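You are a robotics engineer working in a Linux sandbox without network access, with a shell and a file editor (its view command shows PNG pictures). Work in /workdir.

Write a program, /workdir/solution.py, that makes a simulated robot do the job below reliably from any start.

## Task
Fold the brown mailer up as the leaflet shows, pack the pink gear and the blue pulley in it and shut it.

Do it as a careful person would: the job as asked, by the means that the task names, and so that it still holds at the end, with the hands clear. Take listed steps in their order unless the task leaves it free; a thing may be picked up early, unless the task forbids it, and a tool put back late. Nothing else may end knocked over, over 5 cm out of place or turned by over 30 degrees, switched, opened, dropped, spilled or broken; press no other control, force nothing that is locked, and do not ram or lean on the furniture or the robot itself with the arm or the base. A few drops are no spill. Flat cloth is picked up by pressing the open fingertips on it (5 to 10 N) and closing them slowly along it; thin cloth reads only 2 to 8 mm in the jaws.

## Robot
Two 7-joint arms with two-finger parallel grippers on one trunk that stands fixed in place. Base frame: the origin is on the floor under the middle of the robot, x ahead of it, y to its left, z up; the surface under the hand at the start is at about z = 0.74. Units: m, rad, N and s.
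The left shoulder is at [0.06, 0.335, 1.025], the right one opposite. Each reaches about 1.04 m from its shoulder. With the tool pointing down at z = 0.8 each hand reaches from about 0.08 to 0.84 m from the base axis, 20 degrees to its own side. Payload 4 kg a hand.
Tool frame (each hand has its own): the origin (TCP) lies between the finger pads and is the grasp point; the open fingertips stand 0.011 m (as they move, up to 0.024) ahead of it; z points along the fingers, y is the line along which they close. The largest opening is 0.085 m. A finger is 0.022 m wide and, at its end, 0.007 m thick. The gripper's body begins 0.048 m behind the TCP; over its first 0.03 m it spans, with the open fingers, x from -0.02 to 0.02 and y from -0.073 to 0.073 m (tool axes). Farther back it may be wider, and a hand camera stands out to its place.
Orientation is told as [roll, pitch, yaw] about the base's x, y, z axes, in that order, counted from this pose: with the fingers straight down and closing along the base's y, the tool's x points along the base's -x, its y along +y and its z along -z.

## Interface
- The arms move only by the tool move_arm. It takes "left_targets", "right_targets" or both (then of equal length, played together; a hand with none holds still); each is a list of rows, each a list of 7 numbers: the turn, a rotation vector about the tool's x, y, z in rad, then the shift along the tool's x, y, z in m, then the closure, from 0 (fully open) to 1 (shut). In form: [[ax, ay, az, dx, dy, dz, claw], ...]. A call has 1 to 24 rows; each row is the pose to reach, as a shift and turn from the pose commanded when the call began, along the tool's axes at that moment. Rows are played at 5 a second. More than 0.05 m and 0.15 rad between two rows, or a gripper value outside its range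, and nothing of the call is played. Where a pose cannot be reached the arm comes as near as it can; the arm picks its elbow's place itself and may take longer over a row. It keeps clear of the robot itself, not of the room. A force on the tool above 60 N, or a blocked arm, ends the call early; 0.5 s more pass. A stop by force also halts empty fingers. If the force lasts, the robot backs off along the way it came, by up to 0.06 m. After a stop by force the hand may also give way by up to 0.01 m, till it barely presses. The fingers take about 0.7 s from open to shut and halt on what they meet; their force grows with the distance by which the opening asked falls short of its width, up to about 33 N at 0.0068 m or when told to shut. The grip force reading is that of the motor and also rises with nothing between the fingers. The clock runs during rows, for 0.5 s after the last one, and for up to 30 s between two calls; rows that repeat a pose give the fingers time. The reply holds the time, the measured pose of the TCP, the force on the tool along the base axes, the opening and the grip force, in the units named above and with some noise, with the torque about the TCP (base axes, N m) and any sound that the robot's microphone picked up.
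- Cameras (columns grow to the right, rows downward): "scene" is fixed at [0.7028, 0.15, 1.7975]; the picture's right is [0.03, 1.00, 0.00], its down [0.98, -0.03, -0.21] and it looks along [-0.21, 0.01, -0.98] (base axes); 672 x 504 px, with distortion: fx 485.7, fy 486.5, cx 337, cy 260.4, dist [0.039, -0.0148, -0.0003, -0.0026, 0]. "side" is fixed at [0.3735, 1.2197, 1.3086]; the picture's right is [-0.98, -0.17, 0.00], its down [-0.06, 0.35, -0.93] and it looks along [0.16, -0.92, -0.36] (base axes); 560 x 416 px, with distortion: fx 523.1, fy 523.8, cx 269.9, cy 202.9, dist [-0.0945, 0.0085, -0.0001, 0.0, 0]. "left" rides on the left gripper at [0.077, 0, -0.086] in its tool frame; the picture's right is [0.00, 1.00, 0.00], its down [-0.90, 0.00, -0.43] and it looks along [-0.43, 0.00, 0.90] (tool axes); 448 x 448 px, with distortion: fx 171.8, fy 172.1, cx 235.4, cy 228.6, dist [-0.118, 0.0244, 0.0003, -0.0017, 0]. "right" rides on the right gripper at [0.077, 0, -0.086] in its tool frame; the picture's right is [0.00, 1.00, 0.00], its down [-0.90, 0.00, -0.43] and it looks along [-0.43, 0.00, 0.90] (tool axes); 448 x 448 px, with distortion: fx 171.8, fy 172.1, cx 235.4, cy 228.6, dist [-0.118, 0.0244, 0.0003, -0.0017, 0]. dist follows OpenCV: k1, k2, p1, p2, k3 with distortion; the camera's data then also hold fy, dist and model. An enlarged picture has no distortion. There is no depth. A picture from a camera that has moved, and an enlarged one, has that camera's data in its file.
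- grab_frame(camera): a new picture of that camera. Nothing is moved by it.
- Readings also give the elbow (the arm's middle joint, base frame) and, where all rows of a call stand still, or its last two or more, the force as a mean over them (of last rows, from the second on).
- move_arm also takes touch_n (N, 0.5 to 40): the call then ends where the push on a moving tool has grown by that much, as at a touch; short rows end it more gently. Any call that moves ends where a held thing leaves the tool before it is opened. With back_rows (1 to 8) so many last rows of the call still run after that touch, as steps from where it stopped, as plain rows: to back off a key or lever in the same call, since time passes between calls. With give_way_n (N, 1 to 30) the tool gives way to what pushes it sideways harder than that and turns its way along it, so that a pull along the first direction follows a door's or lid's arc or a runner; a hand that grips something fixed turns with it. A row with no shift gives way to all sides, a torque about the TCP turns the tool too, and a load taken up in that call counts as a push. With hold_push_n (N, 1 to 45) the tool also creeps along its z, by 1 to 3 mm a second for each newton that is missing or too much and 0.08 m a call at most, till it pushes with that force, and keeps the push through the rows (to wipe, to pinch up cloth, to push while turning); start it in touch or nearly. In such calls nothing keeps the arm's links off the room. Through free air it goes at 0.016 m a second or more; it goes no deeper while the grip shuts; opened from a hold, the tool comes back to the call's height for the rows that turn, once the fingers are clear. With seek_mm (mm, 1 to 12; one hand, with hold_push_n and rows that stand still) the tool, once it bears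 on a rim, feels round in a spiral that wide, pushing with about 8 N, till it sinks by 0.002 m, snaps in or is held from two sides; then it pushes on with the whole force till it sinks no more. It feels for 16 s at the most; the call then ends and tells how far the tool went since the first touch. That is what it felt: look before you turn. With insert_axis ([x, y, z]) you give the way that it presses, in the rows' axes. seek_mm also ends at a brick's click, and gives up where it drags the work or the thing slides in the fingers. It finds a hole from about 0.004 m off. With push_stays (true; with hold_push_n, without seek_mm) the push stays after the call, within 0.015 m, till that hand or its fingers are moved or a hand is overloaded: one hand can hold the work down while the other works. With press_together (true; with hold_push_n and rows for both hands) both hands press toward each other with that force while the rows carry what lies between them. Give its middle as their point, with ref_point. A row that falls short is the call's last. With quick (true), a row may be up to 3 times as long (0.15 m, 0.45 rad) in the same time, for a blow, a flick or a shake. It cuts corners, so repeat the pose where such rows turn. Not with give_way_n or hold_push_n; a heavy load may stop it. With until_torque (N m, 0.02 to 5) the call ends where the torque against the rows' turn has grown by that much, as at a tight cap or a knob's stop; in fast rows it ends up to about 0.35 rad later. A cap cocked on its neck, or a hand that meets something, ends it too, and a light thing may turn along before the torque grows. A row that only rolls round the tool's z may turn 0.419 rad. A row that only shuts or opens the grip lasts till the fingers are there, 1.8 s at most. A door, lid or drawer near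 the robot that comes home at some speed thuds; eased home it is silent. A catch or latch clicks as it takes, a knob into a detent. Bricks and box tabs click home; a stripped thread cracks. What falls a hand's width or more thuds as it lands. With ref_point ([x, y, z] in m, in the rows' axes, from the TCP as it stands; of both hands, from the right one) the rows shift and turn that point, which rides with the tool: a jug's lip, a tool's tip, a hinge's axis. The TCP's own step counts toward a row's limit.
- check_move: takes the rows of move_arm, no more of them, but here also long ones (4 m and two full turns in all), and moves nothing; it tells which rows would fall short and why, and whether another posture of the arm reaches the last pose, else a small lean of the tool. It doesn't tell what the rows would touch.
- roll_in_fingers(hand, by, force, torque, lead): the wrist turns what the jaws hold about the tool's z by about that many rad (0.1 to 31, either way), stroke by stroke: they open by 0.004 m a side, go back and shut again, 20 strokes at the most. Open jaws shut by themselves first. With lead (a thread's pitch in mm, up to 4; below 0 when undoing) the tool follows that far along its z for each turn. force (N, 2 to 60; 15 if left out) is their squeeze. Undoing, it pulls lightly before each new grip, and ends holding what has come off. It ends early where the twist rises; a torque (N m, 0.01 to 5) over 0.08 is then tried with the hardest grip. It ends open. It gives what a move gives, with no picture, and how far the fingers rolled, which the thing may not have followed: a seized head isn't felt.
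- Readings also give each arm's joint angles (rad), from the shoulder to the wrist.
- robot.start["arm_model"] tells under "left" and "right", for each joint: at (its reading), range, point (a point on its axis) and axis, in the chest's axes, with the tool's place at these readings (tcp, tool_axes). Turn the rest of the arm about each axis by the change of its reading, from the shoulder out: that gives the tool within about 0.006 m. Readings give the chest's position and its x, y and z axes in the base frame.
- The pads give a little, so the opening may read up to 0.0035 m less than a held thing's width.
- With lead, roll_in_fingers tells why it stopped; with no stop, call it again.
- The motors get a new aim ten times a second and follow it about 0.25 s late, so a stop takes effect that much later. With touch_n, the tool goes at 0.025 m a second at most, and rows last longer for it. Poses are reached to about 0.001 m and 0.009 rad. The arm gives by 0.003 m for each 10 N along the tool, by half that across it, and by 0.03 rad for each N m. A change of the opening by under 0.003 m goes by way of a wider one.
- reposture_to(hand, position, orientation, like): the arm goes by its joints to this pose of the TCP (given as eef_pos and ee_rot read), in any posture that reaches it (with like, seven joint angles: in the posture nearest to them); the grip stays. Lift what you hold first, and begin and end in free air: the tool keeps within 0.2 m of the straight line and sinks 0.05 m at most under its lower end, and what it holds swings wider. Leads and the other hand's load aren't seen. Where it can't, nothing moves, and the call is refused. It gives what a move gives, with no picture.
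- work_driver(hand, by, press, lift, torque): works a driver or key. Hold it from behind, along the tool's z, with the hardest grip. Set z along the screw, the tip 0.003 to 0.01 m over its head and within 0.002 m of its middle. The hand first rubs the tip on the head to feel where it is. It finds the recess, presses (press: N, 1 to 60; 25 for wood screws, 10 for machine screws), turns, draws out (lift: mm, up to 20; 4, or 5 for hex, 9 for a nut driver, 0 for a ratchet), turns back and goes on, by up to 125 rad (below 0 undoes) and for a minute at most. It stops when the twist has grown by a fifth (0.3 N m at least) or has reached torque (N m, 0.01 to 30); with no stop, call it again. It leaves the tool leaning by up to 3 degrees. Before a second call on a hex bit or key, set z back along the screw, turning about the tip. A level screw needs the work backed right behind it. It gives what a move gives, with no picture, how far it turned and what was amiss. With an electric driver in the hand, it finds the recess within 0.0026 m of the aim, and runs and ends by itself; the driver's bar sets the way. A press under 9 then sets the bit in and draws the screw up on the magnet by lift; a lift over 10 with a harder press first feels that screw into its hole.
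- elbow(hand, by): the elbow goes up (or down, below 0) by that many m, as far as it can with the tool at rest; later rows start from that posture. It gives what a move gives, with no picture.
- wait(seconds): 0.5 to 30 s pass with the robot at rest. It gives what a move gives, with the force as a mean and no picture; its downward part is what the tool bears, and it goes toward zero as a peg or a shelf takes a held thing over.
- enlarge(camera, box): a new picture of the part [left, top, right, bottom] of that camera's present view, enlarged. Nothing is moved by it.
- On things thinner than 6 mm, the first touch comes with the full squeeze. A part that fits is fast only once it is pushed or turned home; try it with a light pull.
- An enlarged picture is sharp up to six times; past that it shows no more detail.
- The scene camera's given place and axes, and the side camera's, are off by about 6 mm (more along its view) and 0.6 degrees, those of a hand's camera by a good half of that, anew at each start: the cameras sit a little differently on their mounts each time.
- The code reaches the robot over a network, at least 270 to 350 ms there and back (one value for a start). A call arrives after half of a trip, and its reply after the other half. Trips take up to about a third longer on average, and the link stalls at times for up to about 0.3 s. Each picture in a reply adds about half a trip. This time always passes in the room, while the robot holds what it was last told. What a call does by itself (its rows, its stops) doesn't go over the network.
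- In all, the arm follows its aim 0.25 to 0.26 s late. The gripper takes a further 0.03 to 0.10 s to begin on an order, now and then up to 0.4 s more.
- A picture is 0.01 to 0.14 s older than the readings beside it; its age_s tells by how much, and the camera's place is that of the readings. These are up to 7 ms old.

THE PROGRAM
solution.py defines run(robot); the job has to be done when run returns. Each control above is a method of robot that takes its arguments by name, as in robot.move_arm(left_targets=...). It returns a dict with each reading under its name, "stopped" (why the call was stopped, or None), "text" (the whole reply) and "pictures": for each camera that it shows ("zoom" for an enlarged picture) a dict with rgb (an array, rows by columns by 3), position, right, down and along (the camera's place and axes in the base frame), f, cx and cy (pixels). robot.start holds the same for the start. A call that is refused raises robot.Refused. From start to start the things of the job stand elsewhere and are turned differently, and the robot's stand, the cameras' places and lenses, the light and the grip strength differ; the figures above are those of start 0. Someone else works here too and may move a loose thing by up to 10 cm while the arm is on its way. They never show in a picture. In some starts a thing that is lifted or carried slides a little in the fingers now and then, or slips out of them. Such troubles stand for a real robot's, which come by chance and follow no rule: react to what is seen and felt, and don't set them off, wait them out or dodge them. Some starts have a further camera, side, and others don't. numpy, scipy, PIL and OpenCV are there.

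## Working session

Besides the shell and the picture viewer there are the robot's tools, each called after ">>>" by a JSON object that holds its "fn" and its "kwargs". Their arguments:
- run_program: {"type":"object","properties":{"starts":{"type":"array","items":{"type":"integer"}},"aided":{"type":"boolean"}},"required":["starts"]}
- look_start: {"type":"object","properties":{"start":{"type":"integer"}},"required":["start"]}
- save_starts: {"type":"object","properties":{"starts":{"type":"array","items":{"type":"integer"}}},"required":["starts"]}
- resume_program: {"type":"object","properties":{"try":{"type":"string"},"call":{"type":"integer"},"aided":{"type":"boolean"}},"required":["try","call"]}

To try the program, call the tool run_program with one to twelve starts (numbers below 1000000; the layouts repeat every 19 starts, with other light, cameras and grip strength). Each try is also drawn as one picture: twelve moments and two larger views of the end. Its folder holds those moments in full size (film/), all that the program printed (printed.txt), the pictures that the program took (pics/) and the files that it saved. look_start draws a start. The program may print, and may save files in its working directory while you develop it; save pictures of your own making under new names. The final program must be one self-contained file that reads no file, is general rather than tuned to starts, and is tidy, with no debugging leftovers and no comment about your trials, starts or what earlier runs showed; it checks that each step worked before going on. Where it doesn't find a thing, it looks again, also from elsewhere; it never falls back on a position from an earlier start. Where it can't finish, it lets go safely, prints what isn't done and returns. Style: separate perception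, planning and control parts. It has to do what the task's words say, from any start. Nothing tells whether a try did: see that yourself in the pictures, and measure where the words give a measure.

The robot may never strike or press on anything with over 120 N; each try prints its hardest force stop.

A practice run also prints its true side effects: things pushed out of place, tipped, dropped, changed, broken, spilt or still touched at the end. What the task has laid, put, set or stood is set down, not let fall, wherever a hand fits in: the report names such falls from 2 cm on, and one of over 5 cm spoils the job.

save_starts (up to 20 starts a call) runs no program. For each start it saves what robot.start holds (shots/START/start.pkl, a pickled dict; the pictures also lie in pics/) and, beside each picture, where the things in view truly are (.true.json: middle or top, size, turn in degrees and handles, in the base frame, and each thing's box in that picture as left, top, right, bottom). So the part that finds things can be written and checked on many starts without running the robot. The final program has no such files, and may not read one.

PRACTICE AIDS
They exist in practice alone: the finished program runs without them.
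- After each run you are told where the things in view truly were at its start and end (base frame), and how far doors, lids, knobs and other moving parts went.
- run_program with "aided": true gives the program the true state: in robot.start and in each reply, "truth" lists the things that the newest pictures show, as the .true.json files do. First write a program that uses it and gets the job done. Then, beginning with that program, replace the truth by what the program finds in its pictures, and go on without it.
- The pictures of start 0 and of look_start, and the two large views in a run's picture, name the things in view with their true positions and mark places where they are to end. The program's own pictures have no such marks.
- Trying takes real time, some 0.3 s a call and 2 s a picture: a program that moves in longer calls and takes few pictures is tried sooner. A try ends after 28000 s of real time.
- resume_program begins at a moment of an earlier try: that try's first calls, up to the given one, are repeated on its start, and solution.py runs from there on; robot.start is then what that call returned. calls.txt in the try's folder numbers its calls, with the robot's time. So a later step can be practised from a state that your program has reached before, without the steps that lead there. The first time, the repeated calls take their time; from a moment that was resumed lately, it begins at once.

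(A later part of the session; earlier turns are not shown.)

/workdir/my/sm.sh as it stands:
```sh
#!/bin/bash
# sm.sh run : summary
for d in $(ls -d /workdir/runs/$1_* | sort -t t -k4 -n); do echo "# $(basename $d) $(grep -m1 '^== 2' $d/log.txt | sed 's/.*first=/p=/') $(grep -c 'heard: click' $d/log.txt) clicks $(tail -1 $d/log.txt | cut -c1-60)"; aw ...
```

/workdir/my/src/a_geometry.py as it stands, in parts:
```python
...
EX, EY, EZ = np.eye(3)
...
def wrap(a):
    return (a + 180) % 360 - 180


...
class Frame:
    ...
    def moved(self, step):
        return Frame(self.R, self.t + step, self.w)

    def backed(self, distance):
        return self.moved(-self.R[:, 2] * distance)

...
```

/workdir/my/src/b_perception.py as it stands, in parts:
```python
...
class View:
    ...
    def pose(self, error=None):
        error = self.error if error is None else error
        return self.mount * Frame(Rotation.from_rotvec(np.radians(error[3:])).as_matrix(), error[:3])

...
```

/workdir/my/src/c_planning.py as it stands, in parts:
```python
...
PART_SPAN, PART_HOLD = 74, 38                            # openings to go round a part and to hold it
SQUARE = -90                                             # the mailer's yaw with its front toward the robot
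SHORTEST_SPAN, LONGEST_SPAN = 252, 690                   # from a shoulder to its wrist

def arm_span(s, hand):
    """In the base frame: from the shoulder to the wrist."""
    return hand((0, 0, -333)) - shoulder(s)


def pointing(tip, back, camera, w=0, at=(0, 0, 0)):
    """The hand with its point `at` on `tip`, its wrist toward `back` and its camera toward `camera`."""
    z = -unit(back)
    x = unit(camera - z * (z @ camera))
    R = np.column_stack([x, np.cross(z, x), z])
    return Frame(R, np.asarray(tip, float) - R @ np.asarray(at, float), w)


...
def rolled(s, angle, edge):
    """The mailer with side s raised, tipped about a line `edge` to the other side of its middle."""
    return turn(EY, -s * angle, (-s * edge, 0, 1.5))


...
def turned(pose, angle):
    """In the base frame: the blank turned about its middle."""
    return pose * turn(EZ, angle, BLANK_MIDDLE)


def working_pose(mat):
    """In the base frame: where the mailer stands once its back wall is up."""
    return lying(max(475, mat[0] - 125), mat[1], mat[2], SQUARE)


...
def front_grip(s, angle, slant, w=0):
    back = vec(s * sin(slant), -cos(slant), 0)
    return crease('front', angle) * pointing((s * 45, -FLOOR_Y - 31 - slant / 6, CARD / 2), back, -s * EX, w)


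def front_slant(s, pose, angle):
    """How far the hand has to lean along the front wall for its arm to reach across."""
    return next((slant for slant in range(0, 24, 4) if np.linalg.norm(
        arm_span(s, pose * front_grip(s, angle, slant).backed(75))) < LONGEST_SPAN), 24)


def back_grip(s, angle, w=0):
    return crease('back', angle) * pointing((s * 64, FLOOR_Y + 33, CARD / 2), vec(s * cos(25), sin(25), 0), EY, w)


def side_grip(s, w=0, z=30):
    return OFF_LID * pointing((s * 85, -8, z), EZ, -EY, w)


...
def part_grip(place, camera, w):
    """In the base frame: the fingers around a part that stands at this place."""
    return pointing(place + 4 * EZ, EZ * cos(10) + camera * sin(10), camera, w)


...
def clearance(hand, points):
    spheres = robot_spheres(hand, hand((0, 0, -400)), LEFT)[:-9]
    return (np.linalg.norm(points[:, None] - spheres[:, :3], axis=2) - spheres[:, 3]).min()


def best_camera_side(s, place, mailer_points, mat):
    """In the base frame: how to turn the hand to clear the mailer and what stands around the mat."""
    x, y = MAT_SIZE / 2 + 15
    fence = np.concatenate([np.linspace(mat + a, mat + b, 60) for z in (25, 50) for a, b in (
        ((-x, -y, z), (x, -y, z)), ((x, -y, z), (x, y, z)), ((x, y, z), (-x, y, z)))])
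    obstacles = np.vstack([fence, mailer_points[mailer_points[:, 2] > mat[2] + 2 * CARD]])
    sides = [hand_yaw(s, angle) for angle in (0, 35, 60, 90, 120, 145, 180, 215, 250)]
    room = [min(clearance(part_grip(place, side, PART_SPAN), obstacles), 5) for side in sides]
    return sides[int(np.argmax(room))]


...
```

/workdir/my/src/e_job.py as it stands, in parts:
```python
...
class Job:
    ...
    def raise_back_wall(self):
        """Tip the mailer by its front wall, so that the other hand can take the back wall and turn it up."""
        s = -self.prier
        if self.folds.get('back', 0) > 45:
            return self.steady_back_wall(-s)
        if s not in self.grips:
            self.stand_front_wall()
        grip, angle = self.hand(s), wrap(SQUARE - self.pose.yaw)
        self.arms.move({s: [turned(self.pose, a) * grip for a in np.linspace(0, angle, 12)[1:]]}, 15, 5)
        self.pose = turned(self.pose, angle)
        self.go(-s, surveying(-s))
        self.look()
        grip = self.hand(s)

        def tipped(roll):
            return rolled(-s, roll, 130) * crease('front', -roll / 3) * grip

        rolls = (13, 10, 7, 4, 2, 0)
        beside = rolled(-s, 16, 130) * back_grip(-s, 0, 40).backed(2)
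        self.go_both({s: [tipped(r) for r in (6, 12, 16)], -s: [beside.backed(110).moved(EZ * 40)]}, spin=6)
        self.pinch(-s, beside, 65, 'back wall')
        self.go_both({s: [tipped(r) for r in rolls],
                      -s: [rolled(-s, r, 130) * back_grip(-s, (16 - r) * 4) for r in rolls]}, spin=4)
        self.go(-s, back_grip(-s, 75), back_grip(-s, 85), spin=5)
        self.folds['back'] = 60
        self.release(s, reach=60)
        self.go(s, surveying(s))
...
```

```bash
cd /workdir/my && python3 - <<'E'
p='src/c_planning.py'; s=open(p).read()
s=s.replace("252, 690 ","250, 712 ")
s=s.replace('''def pointing(''','''def reaches(s, hand):
    return SHORTEST_SPAN < np.linalg.norm(arm_span(s, hand)) < LONGEST_SPAN


def pointing(''',1)
s=s.replace('''    return next((slant for slant in range(0, 24, 4) if np.linalg.norm(
        arm_span(s, pose * front_grip(s, angle, slant).backed(75))) < LONGEST_SPAN), 24)
''','''    return next((slant for slant in range(0, 24, 4) if reaches(s, pose * front_grip(s, angle, slant).backed(75))), 24)
''')
s=s.replace('''def side_grip(''','''def beside_back(s):
    """The open hand around the flat back wall of the tipped mailer."""
    return rolled(s, 16, 130) * back_grip(s, 0, 40).backed(2)


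def turn_for_back(s, pose):
    """How far to turn the blank: till it lies square, or further till this hand reaches its back wall."""
    angles = [wrap(SQUARE - pose.yaw) - s * extra for extra in range(0, 41, 5)]
    return next((a for a in angles if reaches(s, turned(pose, a) * beside_back(s).backed(110))), angles[-1])


def side_grip(''')
s=s.replace("max(475, mat[0] - 125)","max(475, mat[0] - 138)")
s=s.replace('''    room = [min(clearance(part_grip(place, side, PART_SPAN), obstacles), 5) for side in sides]
''','''    grips = [part_grip(place, side, PART_SPAN) for side in sides]
    room = [min(clearance(grip, obstacles), 5) - 20 * (not reaches(s, grip) or not reaches(s, grip.moved(EZ * 65)))
            for grip in grips]
''')
open(p,'w').write(s)
p='src/e_job.py'; s=open(p).read()
s=s.replace("wrap(SQUARE - self.pose.yaw)\n","turn_for_back(-s, self.pose)\n")
s=s.replace("beside = rolled(-s, 16, 130) * back_grip(-s, 0, 40).backed(2)","beside = beside_back(-s)")
open(p,'w').write(s)
s=open('dry.py').read().replace("L<252.5","L<250.5").replace("L>700","L>715"); open('dry.py','w').write(s)
E
cd /workdir && for i in 4 7 10 14 15 17 ; do python3 my/dry.py $i 2>&1 | tail -1 | cut -c1-330 | tr -d "'" & done; wait
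```

```text
7 -1 [548.  16.] 521 {}
14 1 [552. -36.] 525 {}
15 1 [452. -88.] 538 {}
17 1 [456. -40.] 508 {Spack:1151: 250}
4 1 [504.  64.] 525 {Spack:1151: 250}
10 -1 [748.  20.] 537 {Lstand_by:1018: 732, Llay_ready:1195: 724, Llay_ready:1196: 731, Lpick_up:1105: 746, Lfold_wing:1440: 722}
```

```bash
cd /workdir/my && python3 build.py tries=3 save=1
```

```text
(no output)
```

>>> {"fn": "run_program", "kwargs": {"starts": [5,10,14,16,17,18,1,2], "aided": true}}

```text
start 5: the program ran to its end; ended at 715 s after 392 calls; force stops 1, the hardest at 60 N; side effects: none; picture: runs/068_start5/film.png
truly, at the start (base frame, m): brown mailer middle [0.45, -0.091, 0.741], turned 39.0 degrees; pink gear middle [0.381, 0.245, 0.748], turned -135.0 degrees; brown mailer inside top [0.447, -0.088, 0.743], turned 39.0 degrees; blue pulley middle [0.553, -0.294, 0.748], turned -2.0 degrees; refill coil middle [0.48, -0.455, 0.761], turned -90.0 degrees; brown mailer left front ear middle [0.416, -0.221, 0.741], turned to -0.0 degrees (shut 90.0, open 0.0); brown mailer right lid wing middle [0.426, 0.098, 0.741], turned to 0.0 degrees (shut 90.0, open 0.0); brown mailer front wall middle [0.501, -0.155, 0.741], turned to 0.0 degrees (shut 90.0, open 0.0); humidity meter middle [0.33, -0.44, 0.748], turned -90.0 degrees; brown mailer right back ear middle [0.483, 0.039, 0.741], turned to 0.0 degrees (shut 90.0, open 0.0); brown mailer tuck flap middle [0.3, 0.095, 0.741], turned to -0.0 degrees (shut 90.0, open 0.0); brown mailer lid middle [0.348, 0.036, 0.741], turned to -0.0 degrees (shut 90.0, open 0.0); desiccant pod middle [0.32, -0.53, 0.768], turned -90.0 degrees; heat sink middle [0.43, 0.335, 0.746], turned -93.0 degrees; brown mailer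 left outer wall middle [0.357, -0.166, 0.741], turned to -0.0 degrees (shut 90.0, open 0.0); heat sink middle [0.37, 0.335, 0.746], turned -85.0 degrees
truly, at the end (base frame, m): brown mailer middle [0.468, -0.061, 0.741], turned -89.0 degrees; pink gear middle [0.49, -0.02, 0.751], turned -130.0 degrees; brown mailer inside top [0.472, -0.061, 0.743], turned -89.0 degrees; blue pulley middle [0.482, -0.091, 0.751], turned 30.0 degrees; heat sink middle [0.37, 0.335, 0.746], turned -85.0 degrees; heat sink middle [0.43, 0.335, 0.746], turned -93.0 degrees; heat sink middle [0.37, 0.395, 0.746], turned -98.0 degrees; heat sink middle [0.43, 0.395, 0.746], turned -76.0 degrees; refill coil middle [0.48, -0.455, 0.761], turned -90.0 degrees; cooling fan middle [0.295, 0.365, 0.75], turned -100.0 degrees; humidity meter middle [0.33, -0.44, 0.748], turned -90.0 degrees; wireless module middle [0.495, 0.395, 0.746], turned -83.0 degrees; brown mailer right wall top middle [0.469, -0.146, 0.803], turned to 89.1 degrees (shut 90.0, open 0.0); brown mailer right front ear middle [0.437, -0.147, 0.773], turned to 89.4 degrees (shut 90.0, open 0.0); desiccant pod middle [0.32, -0.53, 0.768], turned -90.0 degrees; brown mailer right outer wall middle [0.469, -0.15, 0.772], turned to 89.5 degrees (shut 90.0, open 0.0)
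truly, parts that move: brown mailer left front ear turns from 90 (shut) to 0 (open) degrees: -0 at the start, -35.6 to 143 on the way, 89.4 at the end; brown mailer right lid wing turns from 90 (shut) to 0 (open) degrees: 0 at the start, -0.8 to 155 on the way, 89 at the end; brown mailer front wall turns from 90 (shut) to 0 (open) degrees: 0 at the start, 0 to 150.5 on the way, 83.4 at the end; brown mailer right back ear turns from 90 (shut) to 0 (open) degrees: 0 at the start, -1.1 to 150.2 on the way, 89.5 at the end; brown mailer tuck flap turns from 90 (shut) to 0 (open) degrees: -0 at the start, -0 to 107.9 on the way, 88 at the end; brown mailer lid turns from 90 (shut) to 0 (open) degrees: -0 at the start, -0.2 to 91.4 on the way, 91.4 at the end; brown mailer left outer wall turns from 90 (shut) to 0 (open) degrees: -0 at the start, -4.9 to 90.6 on the way, 89.5 at the end; brown mailer left inner wall turns from 90 (shut) to 0 (open) degrees: -0 at the start, -0.8 to 106 on the way, 92.7 at the end
Setback while trying to lay the blank ready: stopped in row 3 (right hand): the force on the tool passed its limit at 60 N (the readings are from after the stop); the commanded pose is now the measured one.
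finished

start 10: the program ran to its end; ended at 666 s after 370 calls; force stops 0; side effects: none; picture: runs/068_start10/film.png
truly, at the start (base frame, m): brown mailer middle [0.697, 0.01, 0.741], turned 126.0 degrees; pink gear middle [0.671, 0.27, 0.748], turned -151.0 degrees; brown mailer inside top [0.694, 0.008, 0.743], turned 126.0 degrees; blue pulley middle [0.664, -0.3, 0.748], turned -176.0 degrees; brown mailer tuck flap middle [0.503, -0.13, 0.741], turned to -0.0 degrees (shut 90.0, open 0.0); brown mailer left lid wing middle [0.623, -0.165, 0.741], turned to 0.0 degrees (shut 90.0, open 0.0); brown mailer lid middle [0.565, -0.085, 0.741], turned to -0.0 degrees (shut 90.0, open 0.0); humidity meter middle [0.63, -0.39, 0.748], turned -90.0 degrees; brown mailer right lid wing middle [0.507, -0.005, 0.741], turned to 0.0 degrees (shut 90.0, open 0.0); brown mailer left back ear middle [0.695, -0.124, 0.741], turned to 0.0 degrees (shut 90.0, open 0.0); desiccant pod middle [0.62, -0.48, 0.768], turned -90.0 degrees; brown mailer back wall middle [0.63, -0.038, 0.741], turned to -0.0 degrees (shut 90.0, open 0.0); brown mailer right back ear middle [0.569, 0.05, 0.741], turned to 0.0 degrees (shut 90.0, open 0.0); fan bracket middle [0.605, 0.605, 0.745], turned -87.0 degrees; refill coil middle [0.78, -0.405, 0.761], turned -90.0 degrees; brown mailer left outer wall middle [0.767, -0.086, 0.741], turned to -0.0 degrees (shut 90.0, open 0.0)
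truly, at the end (base frame, m): brown mailer middle [0.603, 0.06, 0.741], turned -91.0 degrees; pink gear middle [0.616, 0.102, 0.751], turned -180.0 degrees; brown mailer inside top [0.607, 0.06, 0.743], turned -91.0 degrees; blue pulley middle [0.614, 0.031, 0.751], turned -89.0 degrees; cooling fan middle [0.595, 0.415, 0.75], turned -100.0 degrees; brown mailer left wall top middle [0.605, 0.145, 0.803], turned to 82.3 degrees (shut 90.0, open 0.0); brown mailer left front ear middle [0.572, 0.146, 0.773], turned to 89.4 degrees (shut 90.0, open 0.0); humidity meter middle [0.63, -0.39, 0.748], turned -90.0 degrees; desiccant pod middle [0.62, -0.48, 0.768], turned -90.0 degrees; brown mailer left outer wall middle [0.605, 0.148, 0.772], turned to 89.6 degrees (shut 90.0, open 0.0); brown mailer left inner wall middle [0.604, 0.141, 0.774], turned to 96.9 degrees (shut 90.0, open 0.0); brown mailer left lid wing middle [0.606, 0.137, 0.778], turned to 90.4 degrees (shut 90.0, open 0.0); heat sink middle [0.67, 0.385, 0.746], turned -85.0 degrees; brown mailer left back ear middle [0.633, 0.144, 0.77], turned to 89.5 degrees (shut 90.0, open 0.0); heat sink middle [0.67, 0.445, 0.746], turned -98.0 degrees; brown mailer front wall middle [0.547, 0.061, 0.771], turned to 82.6 degrees (shut 90.0, open 0.0)
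truly, parts that move: brown mailer tuck flap turns from 90 (shut) to 0 (open) degrees: -0 at the start, -0 to 106 on the way, 88 at the end; brown mailer left lid wing turns from 90 (shut) to 0 (open) degrees: 0 at the start, -0.2 to 156.4 on the way, 90.4 at the end; brown mailer lid turns from 90 (shut) to 0 (open) degrees: -0 at the start, -0 to 91.4 on the way, 91.4 at the end; brown mailer right lid wing turns from 90 (shut) to 0 (open) degrees: 0 at the start, 0 to 172 on the way, 103.2 at the end; brown mailer left back ear turns from 90 (shut) to 0 (open) degrees: 0 at the start, -0.4 to 148.9 on the way, 89.5 at the end; brown mailer back wall turns from 90 (shut) to 0 (open) degrees: -0 at the start, -1.6 to 129.4 on the way, 91.3 at the end; brown mailer right back ear turns from 90 (shut) to 0 (open) degrees: 0 at the start, -0.1 to 150.6 on the way, 89.5 at the end; brown mailer left outer wall turns from 90 (shut) to 0 (open) degrees: -0 at the start, -3.8 to 90.3 on the way, 89.6 at the end
finished

start 14: the program ran to its end; ended at 674 s after 363 calls; force stops 0; side effects: none; picture: runs/068_start14/film.png
truly, at the start (base frame, m): brown mailer middle [0.477, 0.011, 0.741], turned -78.0 degrees; pink gear middle [0.544, 0.239, 0.748], turned 53.0 degrees; brown mailer inside top [0.481, 0.012, 0.743], turned -78.0 degrees; blue pulley middle [0.465, -0.327, 0.748], turned 107.0 degrees; brown mailer right inner wall middle [0.516, -0.171, 0.741], turned to -0.0 degrees (shut 90.0, open 0.0); brown mailer left inner wall middle [0.439, 0.193, 0.741], turned to -0.0 degrees (shut 90.0, open 0.0); brown mailer left wall top middle [0.445, 0.16, 0.741], turned to -0.0 degrees (shut 90.0, open 0.0); brown mailer right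 wall top middle [0.509, -0.139, 0.741], turned to -0.0 degrees (shut 90.0, open 0.0); brown mailer left back ear middle [0.534, 0.133, 0.741], turned to 0.0 degrees (shut 90.0, open 0.0); brown mailer left outer wall middle [0.452, 0.127, 0.741], turned to -0.0 degrees (shut 90.0, open 0.0); refill coil middle [0.58, -0.455, 0.761], turned -90.0 degrees; heat sink middle [0.47, 0.335, 0.746], turned -85.0 degrees; heat sink middle [0.53, 0.335, 0.746], turned -93.0 degrees; brown mailer right outer wall middle [0.502, -0.105, 0.741], turned to -0.0 degrees (shut 90.0, open 0.0); humidity meter middle [0.43, -0.44, 0.748], turned -90.0 degrees; brown mailer left lid wing middle [0.616, 0.142, 0.741], turned to 0.0 degrees (shut 90.0, open 0.0)
truly, at the end (base frame, m): brown mailer middle [0.472, -0.067, 0.741], turned -85.0 degrees; pink gear middle [0.48, -0.028, 0.751], turned 63.0 degrees; brown mailer inside top [0.476, -0.067, 0.743], turned -85.0 degrees; blue pulley middle [0.477, -0.099, 0.751], turned 171.0 degrees; cooling fan middle [0.395, 0.365, 0.75], turned -100.0 degrees; heat sink middle [0.47, 0.335, 0.746], turned -85.0 degrees; humidity meter middle [0.43, -0.44, 0.748], turned -90.0 degrees; heat sink middle [0.47, 0.395, 0.746], turned -98.0 degrees; heat sink middle [0.53, 0.335, 0.746], turned -93.0 degrees; brown mailer right wall top middle [0.479, -0.152, 0.803], turned to 82.0 degrees (shut 90.0, open 0.0); desiccant pod middle [0.42, -0.53, 0.768], turned -90.0 degrees; heat sink middle [0.53, 0.395, 0.746], turned -76.0 degrees; brown mailer right front ear middle [0.447, -0.155, 0.773], turned to 89.4 degrees (shut 90.0, open 0.0); brown mailer right outer wall middle [0.48, -0.155, 0.772], turned to 89.6 degrees (shut 90.0, open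 0.0); brown mailer right lid wing middle [0.48, -0.144, 0.779], turned to 89.6 degrees (shut 90.0, open 0.0); brown mailer right inner wall middle [0.479, -0.148, 0.774], turned to 97.3 degrees (shut 90.0, open 0.0)
truly, parts that move: brown mailer right inner wall turns from 90 (shut) to 0 (open) degrees: -0 at the start, -0 to 107 on the way, 97.3 at the end; brown mailer left inner wall turns from 90 (shut) to 0 (open) degrees: -0 at the start, -0.3 to 108.2 on the way, 91.7 at the end; brown mailer left wall top turns from 90 (shut) to 0 (open) degrees: -0 at the start, -0 to 97.9 on the way, 87.7 at the end; brown mailer right wall top turns from 90 (shut) to 0 (open) degrees: -0 at the start, -0 to 96.8 on the way, 82 at the end; brown mailer left back ear turns from 90 (shut) to 0 (open) degrees: 0 at the start, 0 to 153.1 on the way, 89.5 at the end; brown mailer left outer wall turns from 90 (shut) to 0 (open) degrees: -0 at the start, -0 to 90.5 on the way, 89.5 at the end; brown mailer right outer wall turns from 90 (shut) to 0 (open) degrees: -0 at the start, -2.5 to 89.8 on the way, 89.6 at the end; brown mailer left lid wing turns from 90 (shut) to 0 (open) degrees: 0 at the start, -0.1 to 172 on the way, 103.3 at the end
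finished

start 16: the program ran to its end; ended at 676 s after 372 calls; force stops 0; side effects: none; picture: runs/068_start16/film.png
truly, at the start (base frame, m): brown mailer middle [0.413, -0.039, 0.741], turned -11.0 degrees; pink gear middle [0.334, 0.245, 0.748], turned -156.0 degrees; brown mailer inside top [0.414, -0.035, 0.743], turned -11.0 degrees; blue pulley middle [0.405, -0.275, 0.748], turned -31.0 degrees; brown mailer right lid wing middle [0.543, 0.101, 0.741], turned to 0.0 degrees (shut 90.0, open 0.0); brown mailer tuck flap middle [0.46, 0.195, 0.741], turned to -0.0 degrees (shut 90.0, open 0.0); brown mailer lid middle [0.445, 0.12, 0.741], turned to -0.0 degrees (shut 90.0, open 0.0); brown mailer right back ear middle [0.535, 0.019, 0.741], turned to 0.0 degrees (shut 90.0, open 0.0); brown mailer back wall middle [0.429, 0.041, 0.741], turned to -0.0 degrees (shut 90.0, open 0.0); brown mailer left lid wing middle [0.348, 0.139, 0.741], turned to 0.0 degrees (shut 90.0, open 0.0); heat sink middle [0.43, 0.335, 0.746], turned -93.0 degrees; brown mailer right outer wall middle [0.53, -0.063, 0.741], turned to -0.0 degrees (shut 90.0, open 0.0); brown mailer left back ear middle [0.324, 0.061, 0.741], turned to 0.0 degrees (shut 90.0, open 0.0); brown mailer right wall top middle [0.563, -0.069, 0.741], turned to -0.0 degrees (shut 90.0, open 0.0); brown mailer right front ear middle [0.503, -0.139, 0.741], turned to -0.0 degrees (shut 90.0, open 0.0); brown mailer right inner wall middle [0.596, -0.076, 0.741], turned to -0.0 degrees (shut 90.0, open 0.0)
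truly, at the end (base frame, m): brown mailer middle [0.469, -0.062, 0.741], turned -88.0 degrees; pink gear middle [0.487, -0.019, 0.751], turned -153.0 degrees; brown mailer inside top [0.473, -0.062, 0.743], turned -88.0 degrees; blue pulley middle [0.478, -0.091, 0.751], turned 3.0 degrees; heat sink middle [0.43, 0.335, 0.746], turned -93.0 degrees; heat sink middle [0.37, 0.335, 0.746], turned -85.0 degrees; heat sink middle [0.43, 0.395, 0.746], turned -76.0 degrees; heat sink middle [0.37, 0.395, 0.746], turned -98.0 degrees; refill coil middle [0.48, -0.455, 0.761], turned -90.0 degrees; cooling fan middle [0.295, 0.365, 0.75], turned -100.0 degrees; humidity meter middle [0.33, -0.44, 0.748], turned -90.0 degrees; wireless module middle [0.495, 0.395, 0.746], turned -83.0 degrees; brown mailer right wall top middle [0.472, -0.147, 0.803], turned to 86.1 degrees (shut 90.0, open 0.0); brown mailer right front ear middle [0.439, -0.148, 0.773], turned to 89.4 degrees (shut 90.0, open 0.0); desiccant pod middle [0.32, -0.53, 0.768], turned -90.0 degrees; brown mailer right outer wall middle [0.472, -0.15, 0.772], turned to 89.6 degrees (shut 90.0, open 0.0)
truly, parts that move: brown mailer right lid wing turns from 90 (shut) to 0 (open) degrees: 0 at the start, -0.9 to 155.1 on the way, 89.1 at the end; brown mailer tuck flap turns from 90 (shut) to 0 (open) degrees: -0 at the start, -0 to 108.3 on the way, 88 at the end; brown mailer lid turns from 90 (shut) to 0 (open) degrees: -0 at the start, -0.1 to 91.4 on the way, 91.4 at the end; brown mailer right back ear turns from 90 (shut) to 0 (open) degrees: 0 at the start, -0.8 to 152.1 on the way, 89.5 at the end; brown mailer back wall turns from 90 (shut) to 0 (open) degrees: -0 at the start, -0 to 130.1 on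 the way, 91.3 at the end; brown mailer left lid wing turns from 90 (shut) to 0 (open) degrees: 0 at the start, 0 to 172 on the way, 100.7 at the end; brown mailer right outer wall turns from 90 (shut) to 0 (open) degrees: -0 at the start, -3.2 to 90.4 on the way, 89.6 at the end; brown mailer left back ear turns from 90 (shut) to 0 (open) degrees: 0 at the start, 0 to 151.3 on the way, 89.5 at the end
finished

start 17: the program ran to its end; ended at 659 s after 340 calls; force stops 0; side effects: none; picture: runs/068_start17/film.png
truly, at the start (base frame, m): brown mailer middle [0.498, -0.115, 0.741], turned -2.0 degrees; pink gear middle [0.377, 0.264, 0.748], turned -77.0 degrees; brown mailer inside top [0.498, -0.111, 0.743], turned -2.0 degrees; blue pulley middle [0.317, -0.362, 0.748], turned -170.0 degrees; refill coil middle [0.48, -0.455, 0.761], turned -90.0 degrees; leaflet middle [0.729, -0.64, 0.873], turned -90.0 degrees; humidity meter middle [0.33, -0.44, 0.748], turned -90.0 degrees; spool hub middle [0.47, -0.64, 0.775], turned -90.0 degrees; desiccant pod middle [0.32, -0.53, 0.768], turned -90.0 degrees; brown mailer right front ear middle [0.603, -0.199, 0.741], turned to -0.0 degrees (shut 90.0, open 0.0); brown mailer front wall middle [0.495, -0.197, 0.741], turned to 0.0 degrees (shut 90.0, open 0.0); brown mailer left lid wing middle [0.404, 0.051, 0.741], turned to 0.0 degrees (shut 90.0, open 0.0); brown mailer lid middle [0.504, 0.047, 0.741], turned to -0.0 degrees (shut 90.0, open 0.0); brown mailer tuck flap middle [0.506, 0.124, 0.741], turned to -0.0 degrees (shut 90.0, open 0.0); brown mailer back wall middle [0.501, -0.033, 0.741], turned to -0.0 degrees (shut 90.0, open 0.0); brown mailer left back ear middle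 [0.394, -0.031, 0.741], turned to 0.0 degrees (shut 90.0, open 0.0)
truly, at the end (base frame, m): brown mailer middle [0.469, -0.064, 0.741], turned -88.0 degrees; pink gear middle [0.488, -0.02, 0.751], turned -157.0 degrees; brown mailer inside top [0.473, -0.063, 0.743], turned -88.0 degrees; blue pulley middle [0.491, -0.092, 0.751], turned 10.0 degrees; heat sink middle [0.43, 0.335, 0.746], turned -93.0 degrees; heat sink middle [0.37, 0.335, 0.746], turned -85.0 degrees; heat sink middle [0.43, 0.395, 0.746], turned -76.0 degrees; heat sink middle [0.37, 0.395, 0.746], turned -98.0 degrees; refill coil middle [0.48, -0.455, 0.761], turned -90.0 degrees; cooling fan middle [0.295, 0.365, 0.75], turned -100.0 degrees; humidity meter middle [0.33, -0.44, 0.748], turned -90.0 degrees; wireless module middle [0.495, 0.395, 0.746], turned -83.0 degrees; brown mailer right wall top middle [0.472, -0.149, 0.803], turned to 84.1 degrees (shut 90.0, open 0.0); brown mailer right front ear middle [0.44, -0.15, 0.773], turned to 89.4 degrees (shut 90.0, open 0.0); desiccant pod middle [0.32, -0.53, 0.768], turned -90.0 degrees; brown mailer right outer wall middle [0.472, -0.152, 0.772], turned to 89.6 degrees (shut 90.0, open 0.0)
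truly, parts that move: brown mailer right front ear turns from 90 (shut) to 0 (open) degrees: -0 at the start, -35 to 141 on the way, 89.4 at the end; brown mailer front wall turns from 90 (shut) to 0 (open) degrees: 0 at the start, 0 to 150.3 on the way, 82.9 at the end; brown mailer left lid wing turns from 90 (shut) to 0 (open) degrees: 0 at the start, 0 to 172 on the way, 100.3 at the end; brown mailer lid turns from 90 (shut) to 0 (open) degrees: -0 at the start, -0.1 to 91.4 on the way, 91.4 at the end; brown mailer tuck flap turns from 90 (shut) to 0 (open) degrees: -0 at the start, -0 to 107.6 on the way, 88 at the end; brown mailer back wall turns from 90 (shut) to 0 (open) degrees: -0 at the start, -0.4 to 129.8 on the way, 91.3 at the end; brown mailer left back ear turns from 90 (shut) to 0 (open) degrees: 0 at the start, -0.4 to 150 on the way, 89.5 at the end; brown mailer left front ear turns from 90 (shut) to 0 (open) degrees: -0 at the start, -35 to 139 on the way, 89.4 at the end
finished

start 18: the program ran to its end; ended at 721 s after 395 calls; force stops 0; side effects: none; picture: runs/068_start18/film.png
truly, at the start (base frame, m): brown mailer middle [0.395, -0.067, 0.741], turned -79.0 degrees; pink gear middle [0.336, 0.233, 0.748], turned 103.0 degrees; brown mailer inside top [0.399, -0.066, 0.743], turned -79.0 degrees; blue pulley middle [0.625, -0.215, 0.748], turned 32.0 degrees; brown mailer right inner wall middle [0.43, -0.249, 0.741], turned to -0.0 degrees (shut 90.0, open 0.0); brown mailer right wall top middle [0.424, -0.217, 0.741], turned to -0.0 degrees (shut 90.0, open 0.0); brown mailer right back ear middle [0.494, -0.157, 0.741], turned to 0.0 degrees (shut 90.0, open 0.0); brown mailer left back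 ear middle [0.453, 0.054, 0.741], turned to 0.0 degrees (shut 90.0, open 0.0); brown mailer right outer wall middle [0.417, -0.183, 0.741], turned to -0.0 degrees (shut 90.0, open 0.0); brown mailer left inner wall middle [0.359, 0.116, 0.741], turned to -0.0 degrees (shut 90.0, open 0.0); brown mailer left wall top middle [0.366, 0.083, 0.741], turned to -0.0 degrees (shut 90.0, open 0.0); brown mailer left outer wall middle [0.372, 0.05, 0.741], turned to -0.0 degrees (shut 90.0, open 0.0); brown mailer left lid wing middle [0.535, 0.062, 0.741], turned to 0.0 degrees (shut 90.0, open 0.0); brown mailer right lid wing middle [0.573, -0.133, 0.741], turned to 0.0 degrees (shut 90.0, open 0.0); brown mailer right front ear middle [0.336, -0.187, 0.741], turned to -0.0 degrees (shut 90.0, open 0.0); brown mailer back wall middle [0.475, -0.051, 0.741], turned to -0.0 degrees (shut 90.0, open 0.0)
truly, at the end (base frame, m): brown mailer middle [0.47, -0.06, 0.741], turned -86.0 degrees; pink gear middle [0.485, -0.019, 0.751], turned 77.0 degrees; brown mailer inside top [0.474, -0.06, 0.743], turned -86.0 degrees; blue pulley middle [0.481, -0.089, 0.751], turned 64.0 degrees; heat sink middle [0.42, 0.335, 0.746], turned -85.0 degrees; cooling fan middle [0.345, 0.365, 0.75], turned -100.0 degrees; heat sink middle [0.48, 0.335, 0.746], turned -93.0 degrees; humidity meter middle [0.38, -0.44, 0.748], turned -90.0 degrees; heat sink middle [0.42, 0.395, 0.746], turned -98.0 degrees; heat sink middle [0.48, 0.395, 0.746], turned -76.0 degrees; brown mailer right wall top middle [0.476, -0.145, 0.803], turned to 86.2 degrees (shut 90.0, open 0.0); refill coil middle [0.53, -0.455, 0.761], turned -90.0 degrees; desiccant pod middle [0.37, -0.53, 0.768], turned -90.0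 degrees; wireless module middle [0.545, 0.395, 0.746], turned -83.0 degrees; brown mailer right front ear middle [0.445, -0.147, 0.772], turned to 89.4 degrees (shut 90.0, open 0.0); brown mailer right outer wall middle [0.476, -0.148, 0.772], turned to 89.6 degrees (shut 90.0, open 0.0)
truly, parts that move: brown mailer right inner wall turns from 90 (shut) to 0 (open) degrees: -0 at the start, -0 to 109.2 on the way, 93.1 at the end; brown mailer right wall top turns from 90 (shut) to 0 (open) degrees: -0 at the start, -0 to 97.2 on the way, 86.2 at the end; brown mailer right back ear turns from 90 (shut) to 0 (open) degrees: 0 at the start, -0.8 to 150.2 on the way, 89.5 at the end; brown mailer left back ear turns from 90 (shut) to 0 (open) degrees: 0 at the start, 0 to 150.7 on the way, 89.5 at the end; brown mailer right outer wall turns from 90 (shut) to 0 (open) degrees: -0 at the start, -3.3 to 90.4 on the way, 89.6 at the end; brown mailer left inner wall turns from 90 (shut) to 0 (open) degrees: -0 at the start, -0.9 to 108.9 on the way, 93.7 at the end; brown mailer left wall top turns from 90 (shut) to 0 (open) degrees: -0 at the start, -0.3 to 97.5 on the way, 85.6 at the end; brown mailer left outer wall turns from 90 (shut) to 0 (open) degrees: -0 at the start, -0 to 90.4 on the way, 89.6 at the end
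finished

start 1: the program ran to its end; ended at 661 s after 366 calls; force stops 0; side effects: none; picture: runs/068_start1/film.png
truly, at the start (base frame, m): brown mailer middle [0.442, -0.028, 0.741], turned -79.0 degrees; pink gear middle [0.668, 0.164, 0.748], turned -8.0 degrees; brown mailer inside top [0.446, -0.027, 0.743], turned -79.0 degrees; blue pulley middle [0.696, -0.239, 0.748], turned 82.0 degrees; brown mailer left back ear middle [0.5, 0.094, 0.741], turned to 0.0 degrees (shut 90.0, open 0.0); brown mailer left lid wing middle [0.581, 0.102, 0.741], turned to 0.0 degrees (shut 90.0, open 0.0); brown mailer left wall top middle [0.412, 0.122, 0.741], turned to -0.0 degrees (shut 90.0, open 0.0); brown mailer left inner wall middle [0.405, 0.154, 0.741], turned to -0.0 degrees (shut 90.0, open 0.0); brown mailer left outer wall middle [0.418, 0.089, 0.741], turned to -0.0 degrees (shut 90.0, open 0.0); brown mailer back wall middle [0.522, -0.011, 0.741], turned to -0.0 degrees (shut 90.0, open 0.0); brown mailer lid middle [0.601, 0.005, 0.741], turned to -0.0 degrees (shut 90.0, open 0.0); heat sink middle [0.48, 0.335, 0.746], turned -93.0 degrees; brown mailer right inner wall middle [0.479, -0.21, 0.741], turned to -0.0 degrees (shut 90.0, open 0.0); brown mailer right wall top middle [0.472, -0.177, 0.741], turned to -0.0 degrees (shut 90.0, open 0.0); brown mailer left front ear middle [0.342, 0.062, 0.741], turned to -0.0 degrees (shut 90.0, open 0.0); heat sink middle [0.42, 0.335, 0.746], turned -85.0 degrees
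truly, at the end (base frame, m): brown mailer middle [0.468, -0.056, 0.741], turned -89.0 degrees; pink gear middle [0.488, -0.016, 0.751], turned 1.0 degrees; brown mailer inside top [0.472, -0.056, 0.743], turned -89.0 degrees; blue pulley middle [0.48, -0.087, 0.751], turned 83.0 degrees; heat sink middle [0.42, 0.335, 0.746], turned -85.0 degrees; cooling fan middle [0.345, 0.365, 0.75], turned -100.0 degrees; heat sink middle [0.48, 0.335, 0.746], turned -93.0 degrees; humidity meter middle [0.38, -0.44, 0.748], turned -90.0 degrees; heat sink middle [0.42, 0.395, 0.746], turned -98.0 degrees; heat sink middle [0.48, 0.395, 0.746], turned -76.0 degrees; brown mailer right wall top middle [0.469, -0.141, 0.803], turned to 86.1 degrees (shut 90.0, open 0.0); refill coil middle [0.53, -0.455, 0.761], turned -90.0 degrees; desiccant pod middle [0.37, -0.53, 0.768], turned -90.0 degrees; wireless module middle [0.545, 0.395, 0.746], turned -83.0 degrees; brown mailer right front ear middle [0.437, -0.141, 0.773], turned to 89.4 degrees (shut 90.0, open 0.0); brown mailer right outer wall middle [0.469, -0.144, 0.772], turned to 89.6 degrees (shut 90.0, open 0.0)
truly, parts that move: brown mailer left back ear turns from 90 (shut) to 0 (open) degrees: 0 at the start, 0 to 148.2 on the way, 89.5 at the end; brown mailer left lid wing turns from 90 (shut) to 0 (open) degrees: 0 at the start, 0 to 172 on the way, 103.2 at the end; brown mailer left wall top turns from 90 (shut) to 0 (open) degrees: -0 at the start, -0.3 to 98.6 on the way, 89.4 at the end; brown mailer left inner wall turns from 90 (shut) to 0 (open) degrees: -0 at the start, -1.2 to 108.3 on the way, 89.9 at the end; brown mailer left outer wall turns from 90 (shut) to 0 (open) degrees: -0 at the start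, -0.3 to 90.4 on the way, 89.5 at the end; brown mailer back wall turns from 90 (shut) to 0 (open) degrees: -0 at the start, -0 to 130 on the way, 91.3 at the end; brown mailer lid turns from 90 (shut) to 0 (open) degrees: -0 at the start, -0.1 to 91.4 on the way, 91.4 at the end; brown mailer right inner wall turns from 90 (shut) to 0 (open) degrees: -0 at the start, -0 to 109.3 on the way, 93.2 at the end
finished

start 2: the program ran to its end; ended at 653 s after 363 calls; force stops 0; side effects: none; picture: runs/068_start2/film.png
truly, at the start (base frame, m): brown mailer middle [0.406, 0.007, 0.741], turned -94.0 degrees; pink gear middle [0.58, 0.185, 0.748], turned -122.0 degrees; brown mailer inside top [0.41, 0.006, 0.743], turned -94.0 degrees; blue pulley middle [0.69, -0.21, 0.748], turned 51.0 degrees; brown mailer right inner wall middle [0.393, -0.179, 0.741], turned to -0.0 degrees (shut 90.0, open 0.0); brown mailer right wall top middle [0.395, -0.146, 0.741], turned to -0.0 degrees (shut 90.0, open 0.0); brown mailer right back ear middle [0.479, -0.106, 0.741], turned to 0.0 degrees (shut 90.0, open 0.0); brown mailer right outer wall middle [0.398, -0.112, 0.741], turned to -0.0 degrees (shut 90.0, open 0.0); brown mailer right lid wing middle [0.561, -0.104, 0.741], turned to 0.0 degrees (shut 90.0, open 0.0); refill coil middle [0.53, -0.455, 0.761], turned -90.0 degrees; brown mailer left inner wall middle [0.419, 0.192, 0.741], turned to -0.0 degrees (shut 90.0, open 0.0); brown mailer left wall top middle [0.417, 0.159, 0.741], turned to -0.0 degrees (shut 90.0, open 0.0); brown mailer left back ear middle [0.494, 0.108, 0.741], turned to 0.0 degrees (shut 90.0, open 0.0); humidity meter middle [0.38, -0.44, 0.748], turned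 -90.0 degrees; heat sink middle [0.48, 0.335, 0.746], turned -93.0 degrees; brown mailer left outer wall middle [0.414, 0.125, 0.741], turned to -0.0 degrees (shut 90.0, open 0.0)
truly, at the end (base frame, m): brown mailer middle [0.465, -0.062, 0.741], turned -88.0 degrees; pink gear middle [0.486, -0.018, 0.751], turned -148.0 degrees; brown mailer inside top [0.469, -0.062, 0.743], turned -88.0 degrees; blue pulley middle [0.481, -0.092, 0.751], turned 52.0 degrees; heat sink middle [0.42, 0.335, 0.746], turned -85.0 degrees; cooling fan middle [0.345, 0.365, 0.75], turned -100.0 degrees; heat sink middle [0.48, 0.335, 0.746], turned -93.0 degrees; humidity meter middle [0.38, -0.44, 0.748], turned -90.0 degrees; heat sink middle [0.42, 0.395, 0.746], turned -98.0 degrees; heat sink middle [0.48, 0.395, 0.746], turned -76.0 degrees; brown mailer right wall top middle [0.468, -0.147, 0.803], turned to 85.8 degrees (shut 90.0, open 0.0); refill coil middle [0.53, -0.455, 0.761], turned -90.0 degrees; desiccant pod middle [0.37, -0.53, 0.768], turned -90.0 degrees; wireless module middle [0.545, 0.395, 0.746], turned -83.0 degrees; brown mailer right front ear middle [0.435, -0.148, 0.773], turned to 89.4 degrees (shut 90.0, open 0.0); brown mailer right outer wall middle [0.468, -0.151, 0.772], turned to 89.5 degrees (shut 90.0, open 0.0)
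truly, parts that move: brown mailer right inner wall turns from 90 (shut) to 0 (open) degrees: -0 at the start, -0.7 to 109.3 on the way, 93.5 at the end; brown mailer right wall top turns from 90 (shut) to 0 (open) degrees: -0 at the start, -0.2 to 98.4 on the way, 85.8 at the end; brown mailer right back ear turns from 90 (shut) to 0 (open) degrees: 0 at the start, 0 to 151.2 on the way, 89.5 at the end; brown mailer right outer wall turns from 90 (shut) to 0 (open) degrees: -0 at the start, -1.9 to 90.4 on the way, 89.5 at the end; brown mailer right lid wing turns from 90 (shut) to 0 (open) degrees: 0 at the start, -0.8 to 156.8 on the way, 90.3 at the end; brown mailer left inner wall turns from 90 (shut) to 0 (open) degrees: -0 at the start, -0.1 to 109.4 on the way, 94.4 at the end; brown mailer left wall top turns from 90 (shut) to 0 (open) degrees: -0 at the start, -0.1 to 97.4 on the way, 84.9 at the end; brown mailer left back ear turns from 90 (shut) to 0 (open) degrees: 0 at the start, -1 to 153.1 on the way, 89.5 at the end
finished
```

```bash
cd /workdir/my && ./sm.sh 068
```

```text
# 068_start1 p=1 pose [446 -73 740 -25] mat[496 -36 740] 2 clicks == end call 366 t=661
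# 068_start10 p=-1 pose [658 55 740 -172] mat[748 20 740] 2 clicks == end call 370 t=666
# 068_start14 p=1 pose [514 -76 740 -26] mat[556 -40 740] 2 clicks == end call 363 t=674
   4 @179   note: stopped in row 13 (left hand): the held thing left the tool; the commanded pose is now the measured one
# 068_start16 p=1 pose [414 -68 740 -11] mat[452 -32 740] 2 clicks == end call 372 t=675
# 068_start17 p=1 pose [427 -76 740 -11] mat[456 -36 740] 2 clicks == end call 340 t=659
# 068_start18 p=1 pose [461 -70 740 -26] mat[500 -36 740] 2 clicks == end call 395 t=721
# 068_start2 p=-1 pose [450 8 740 -153] mat[500 -36 740] 2 clicks == end call 363 t=653
# 068_start5 p=1 pose [407 -67 740 -10] mat[448 -32 740] 2 clicks == end call 392 t=715
   1 @50   note: stopped in row 3 (right hand): the force on the tool passed its limit at 60 N (the readings are from after the stop); the commanded pose is now the measured one
   1 @51 !! SETBACK stopped in row 3 (right hand): the force on the tool passed its limit at 60 N (the readings are from after the stop); the commanded pose is now the measured one
```

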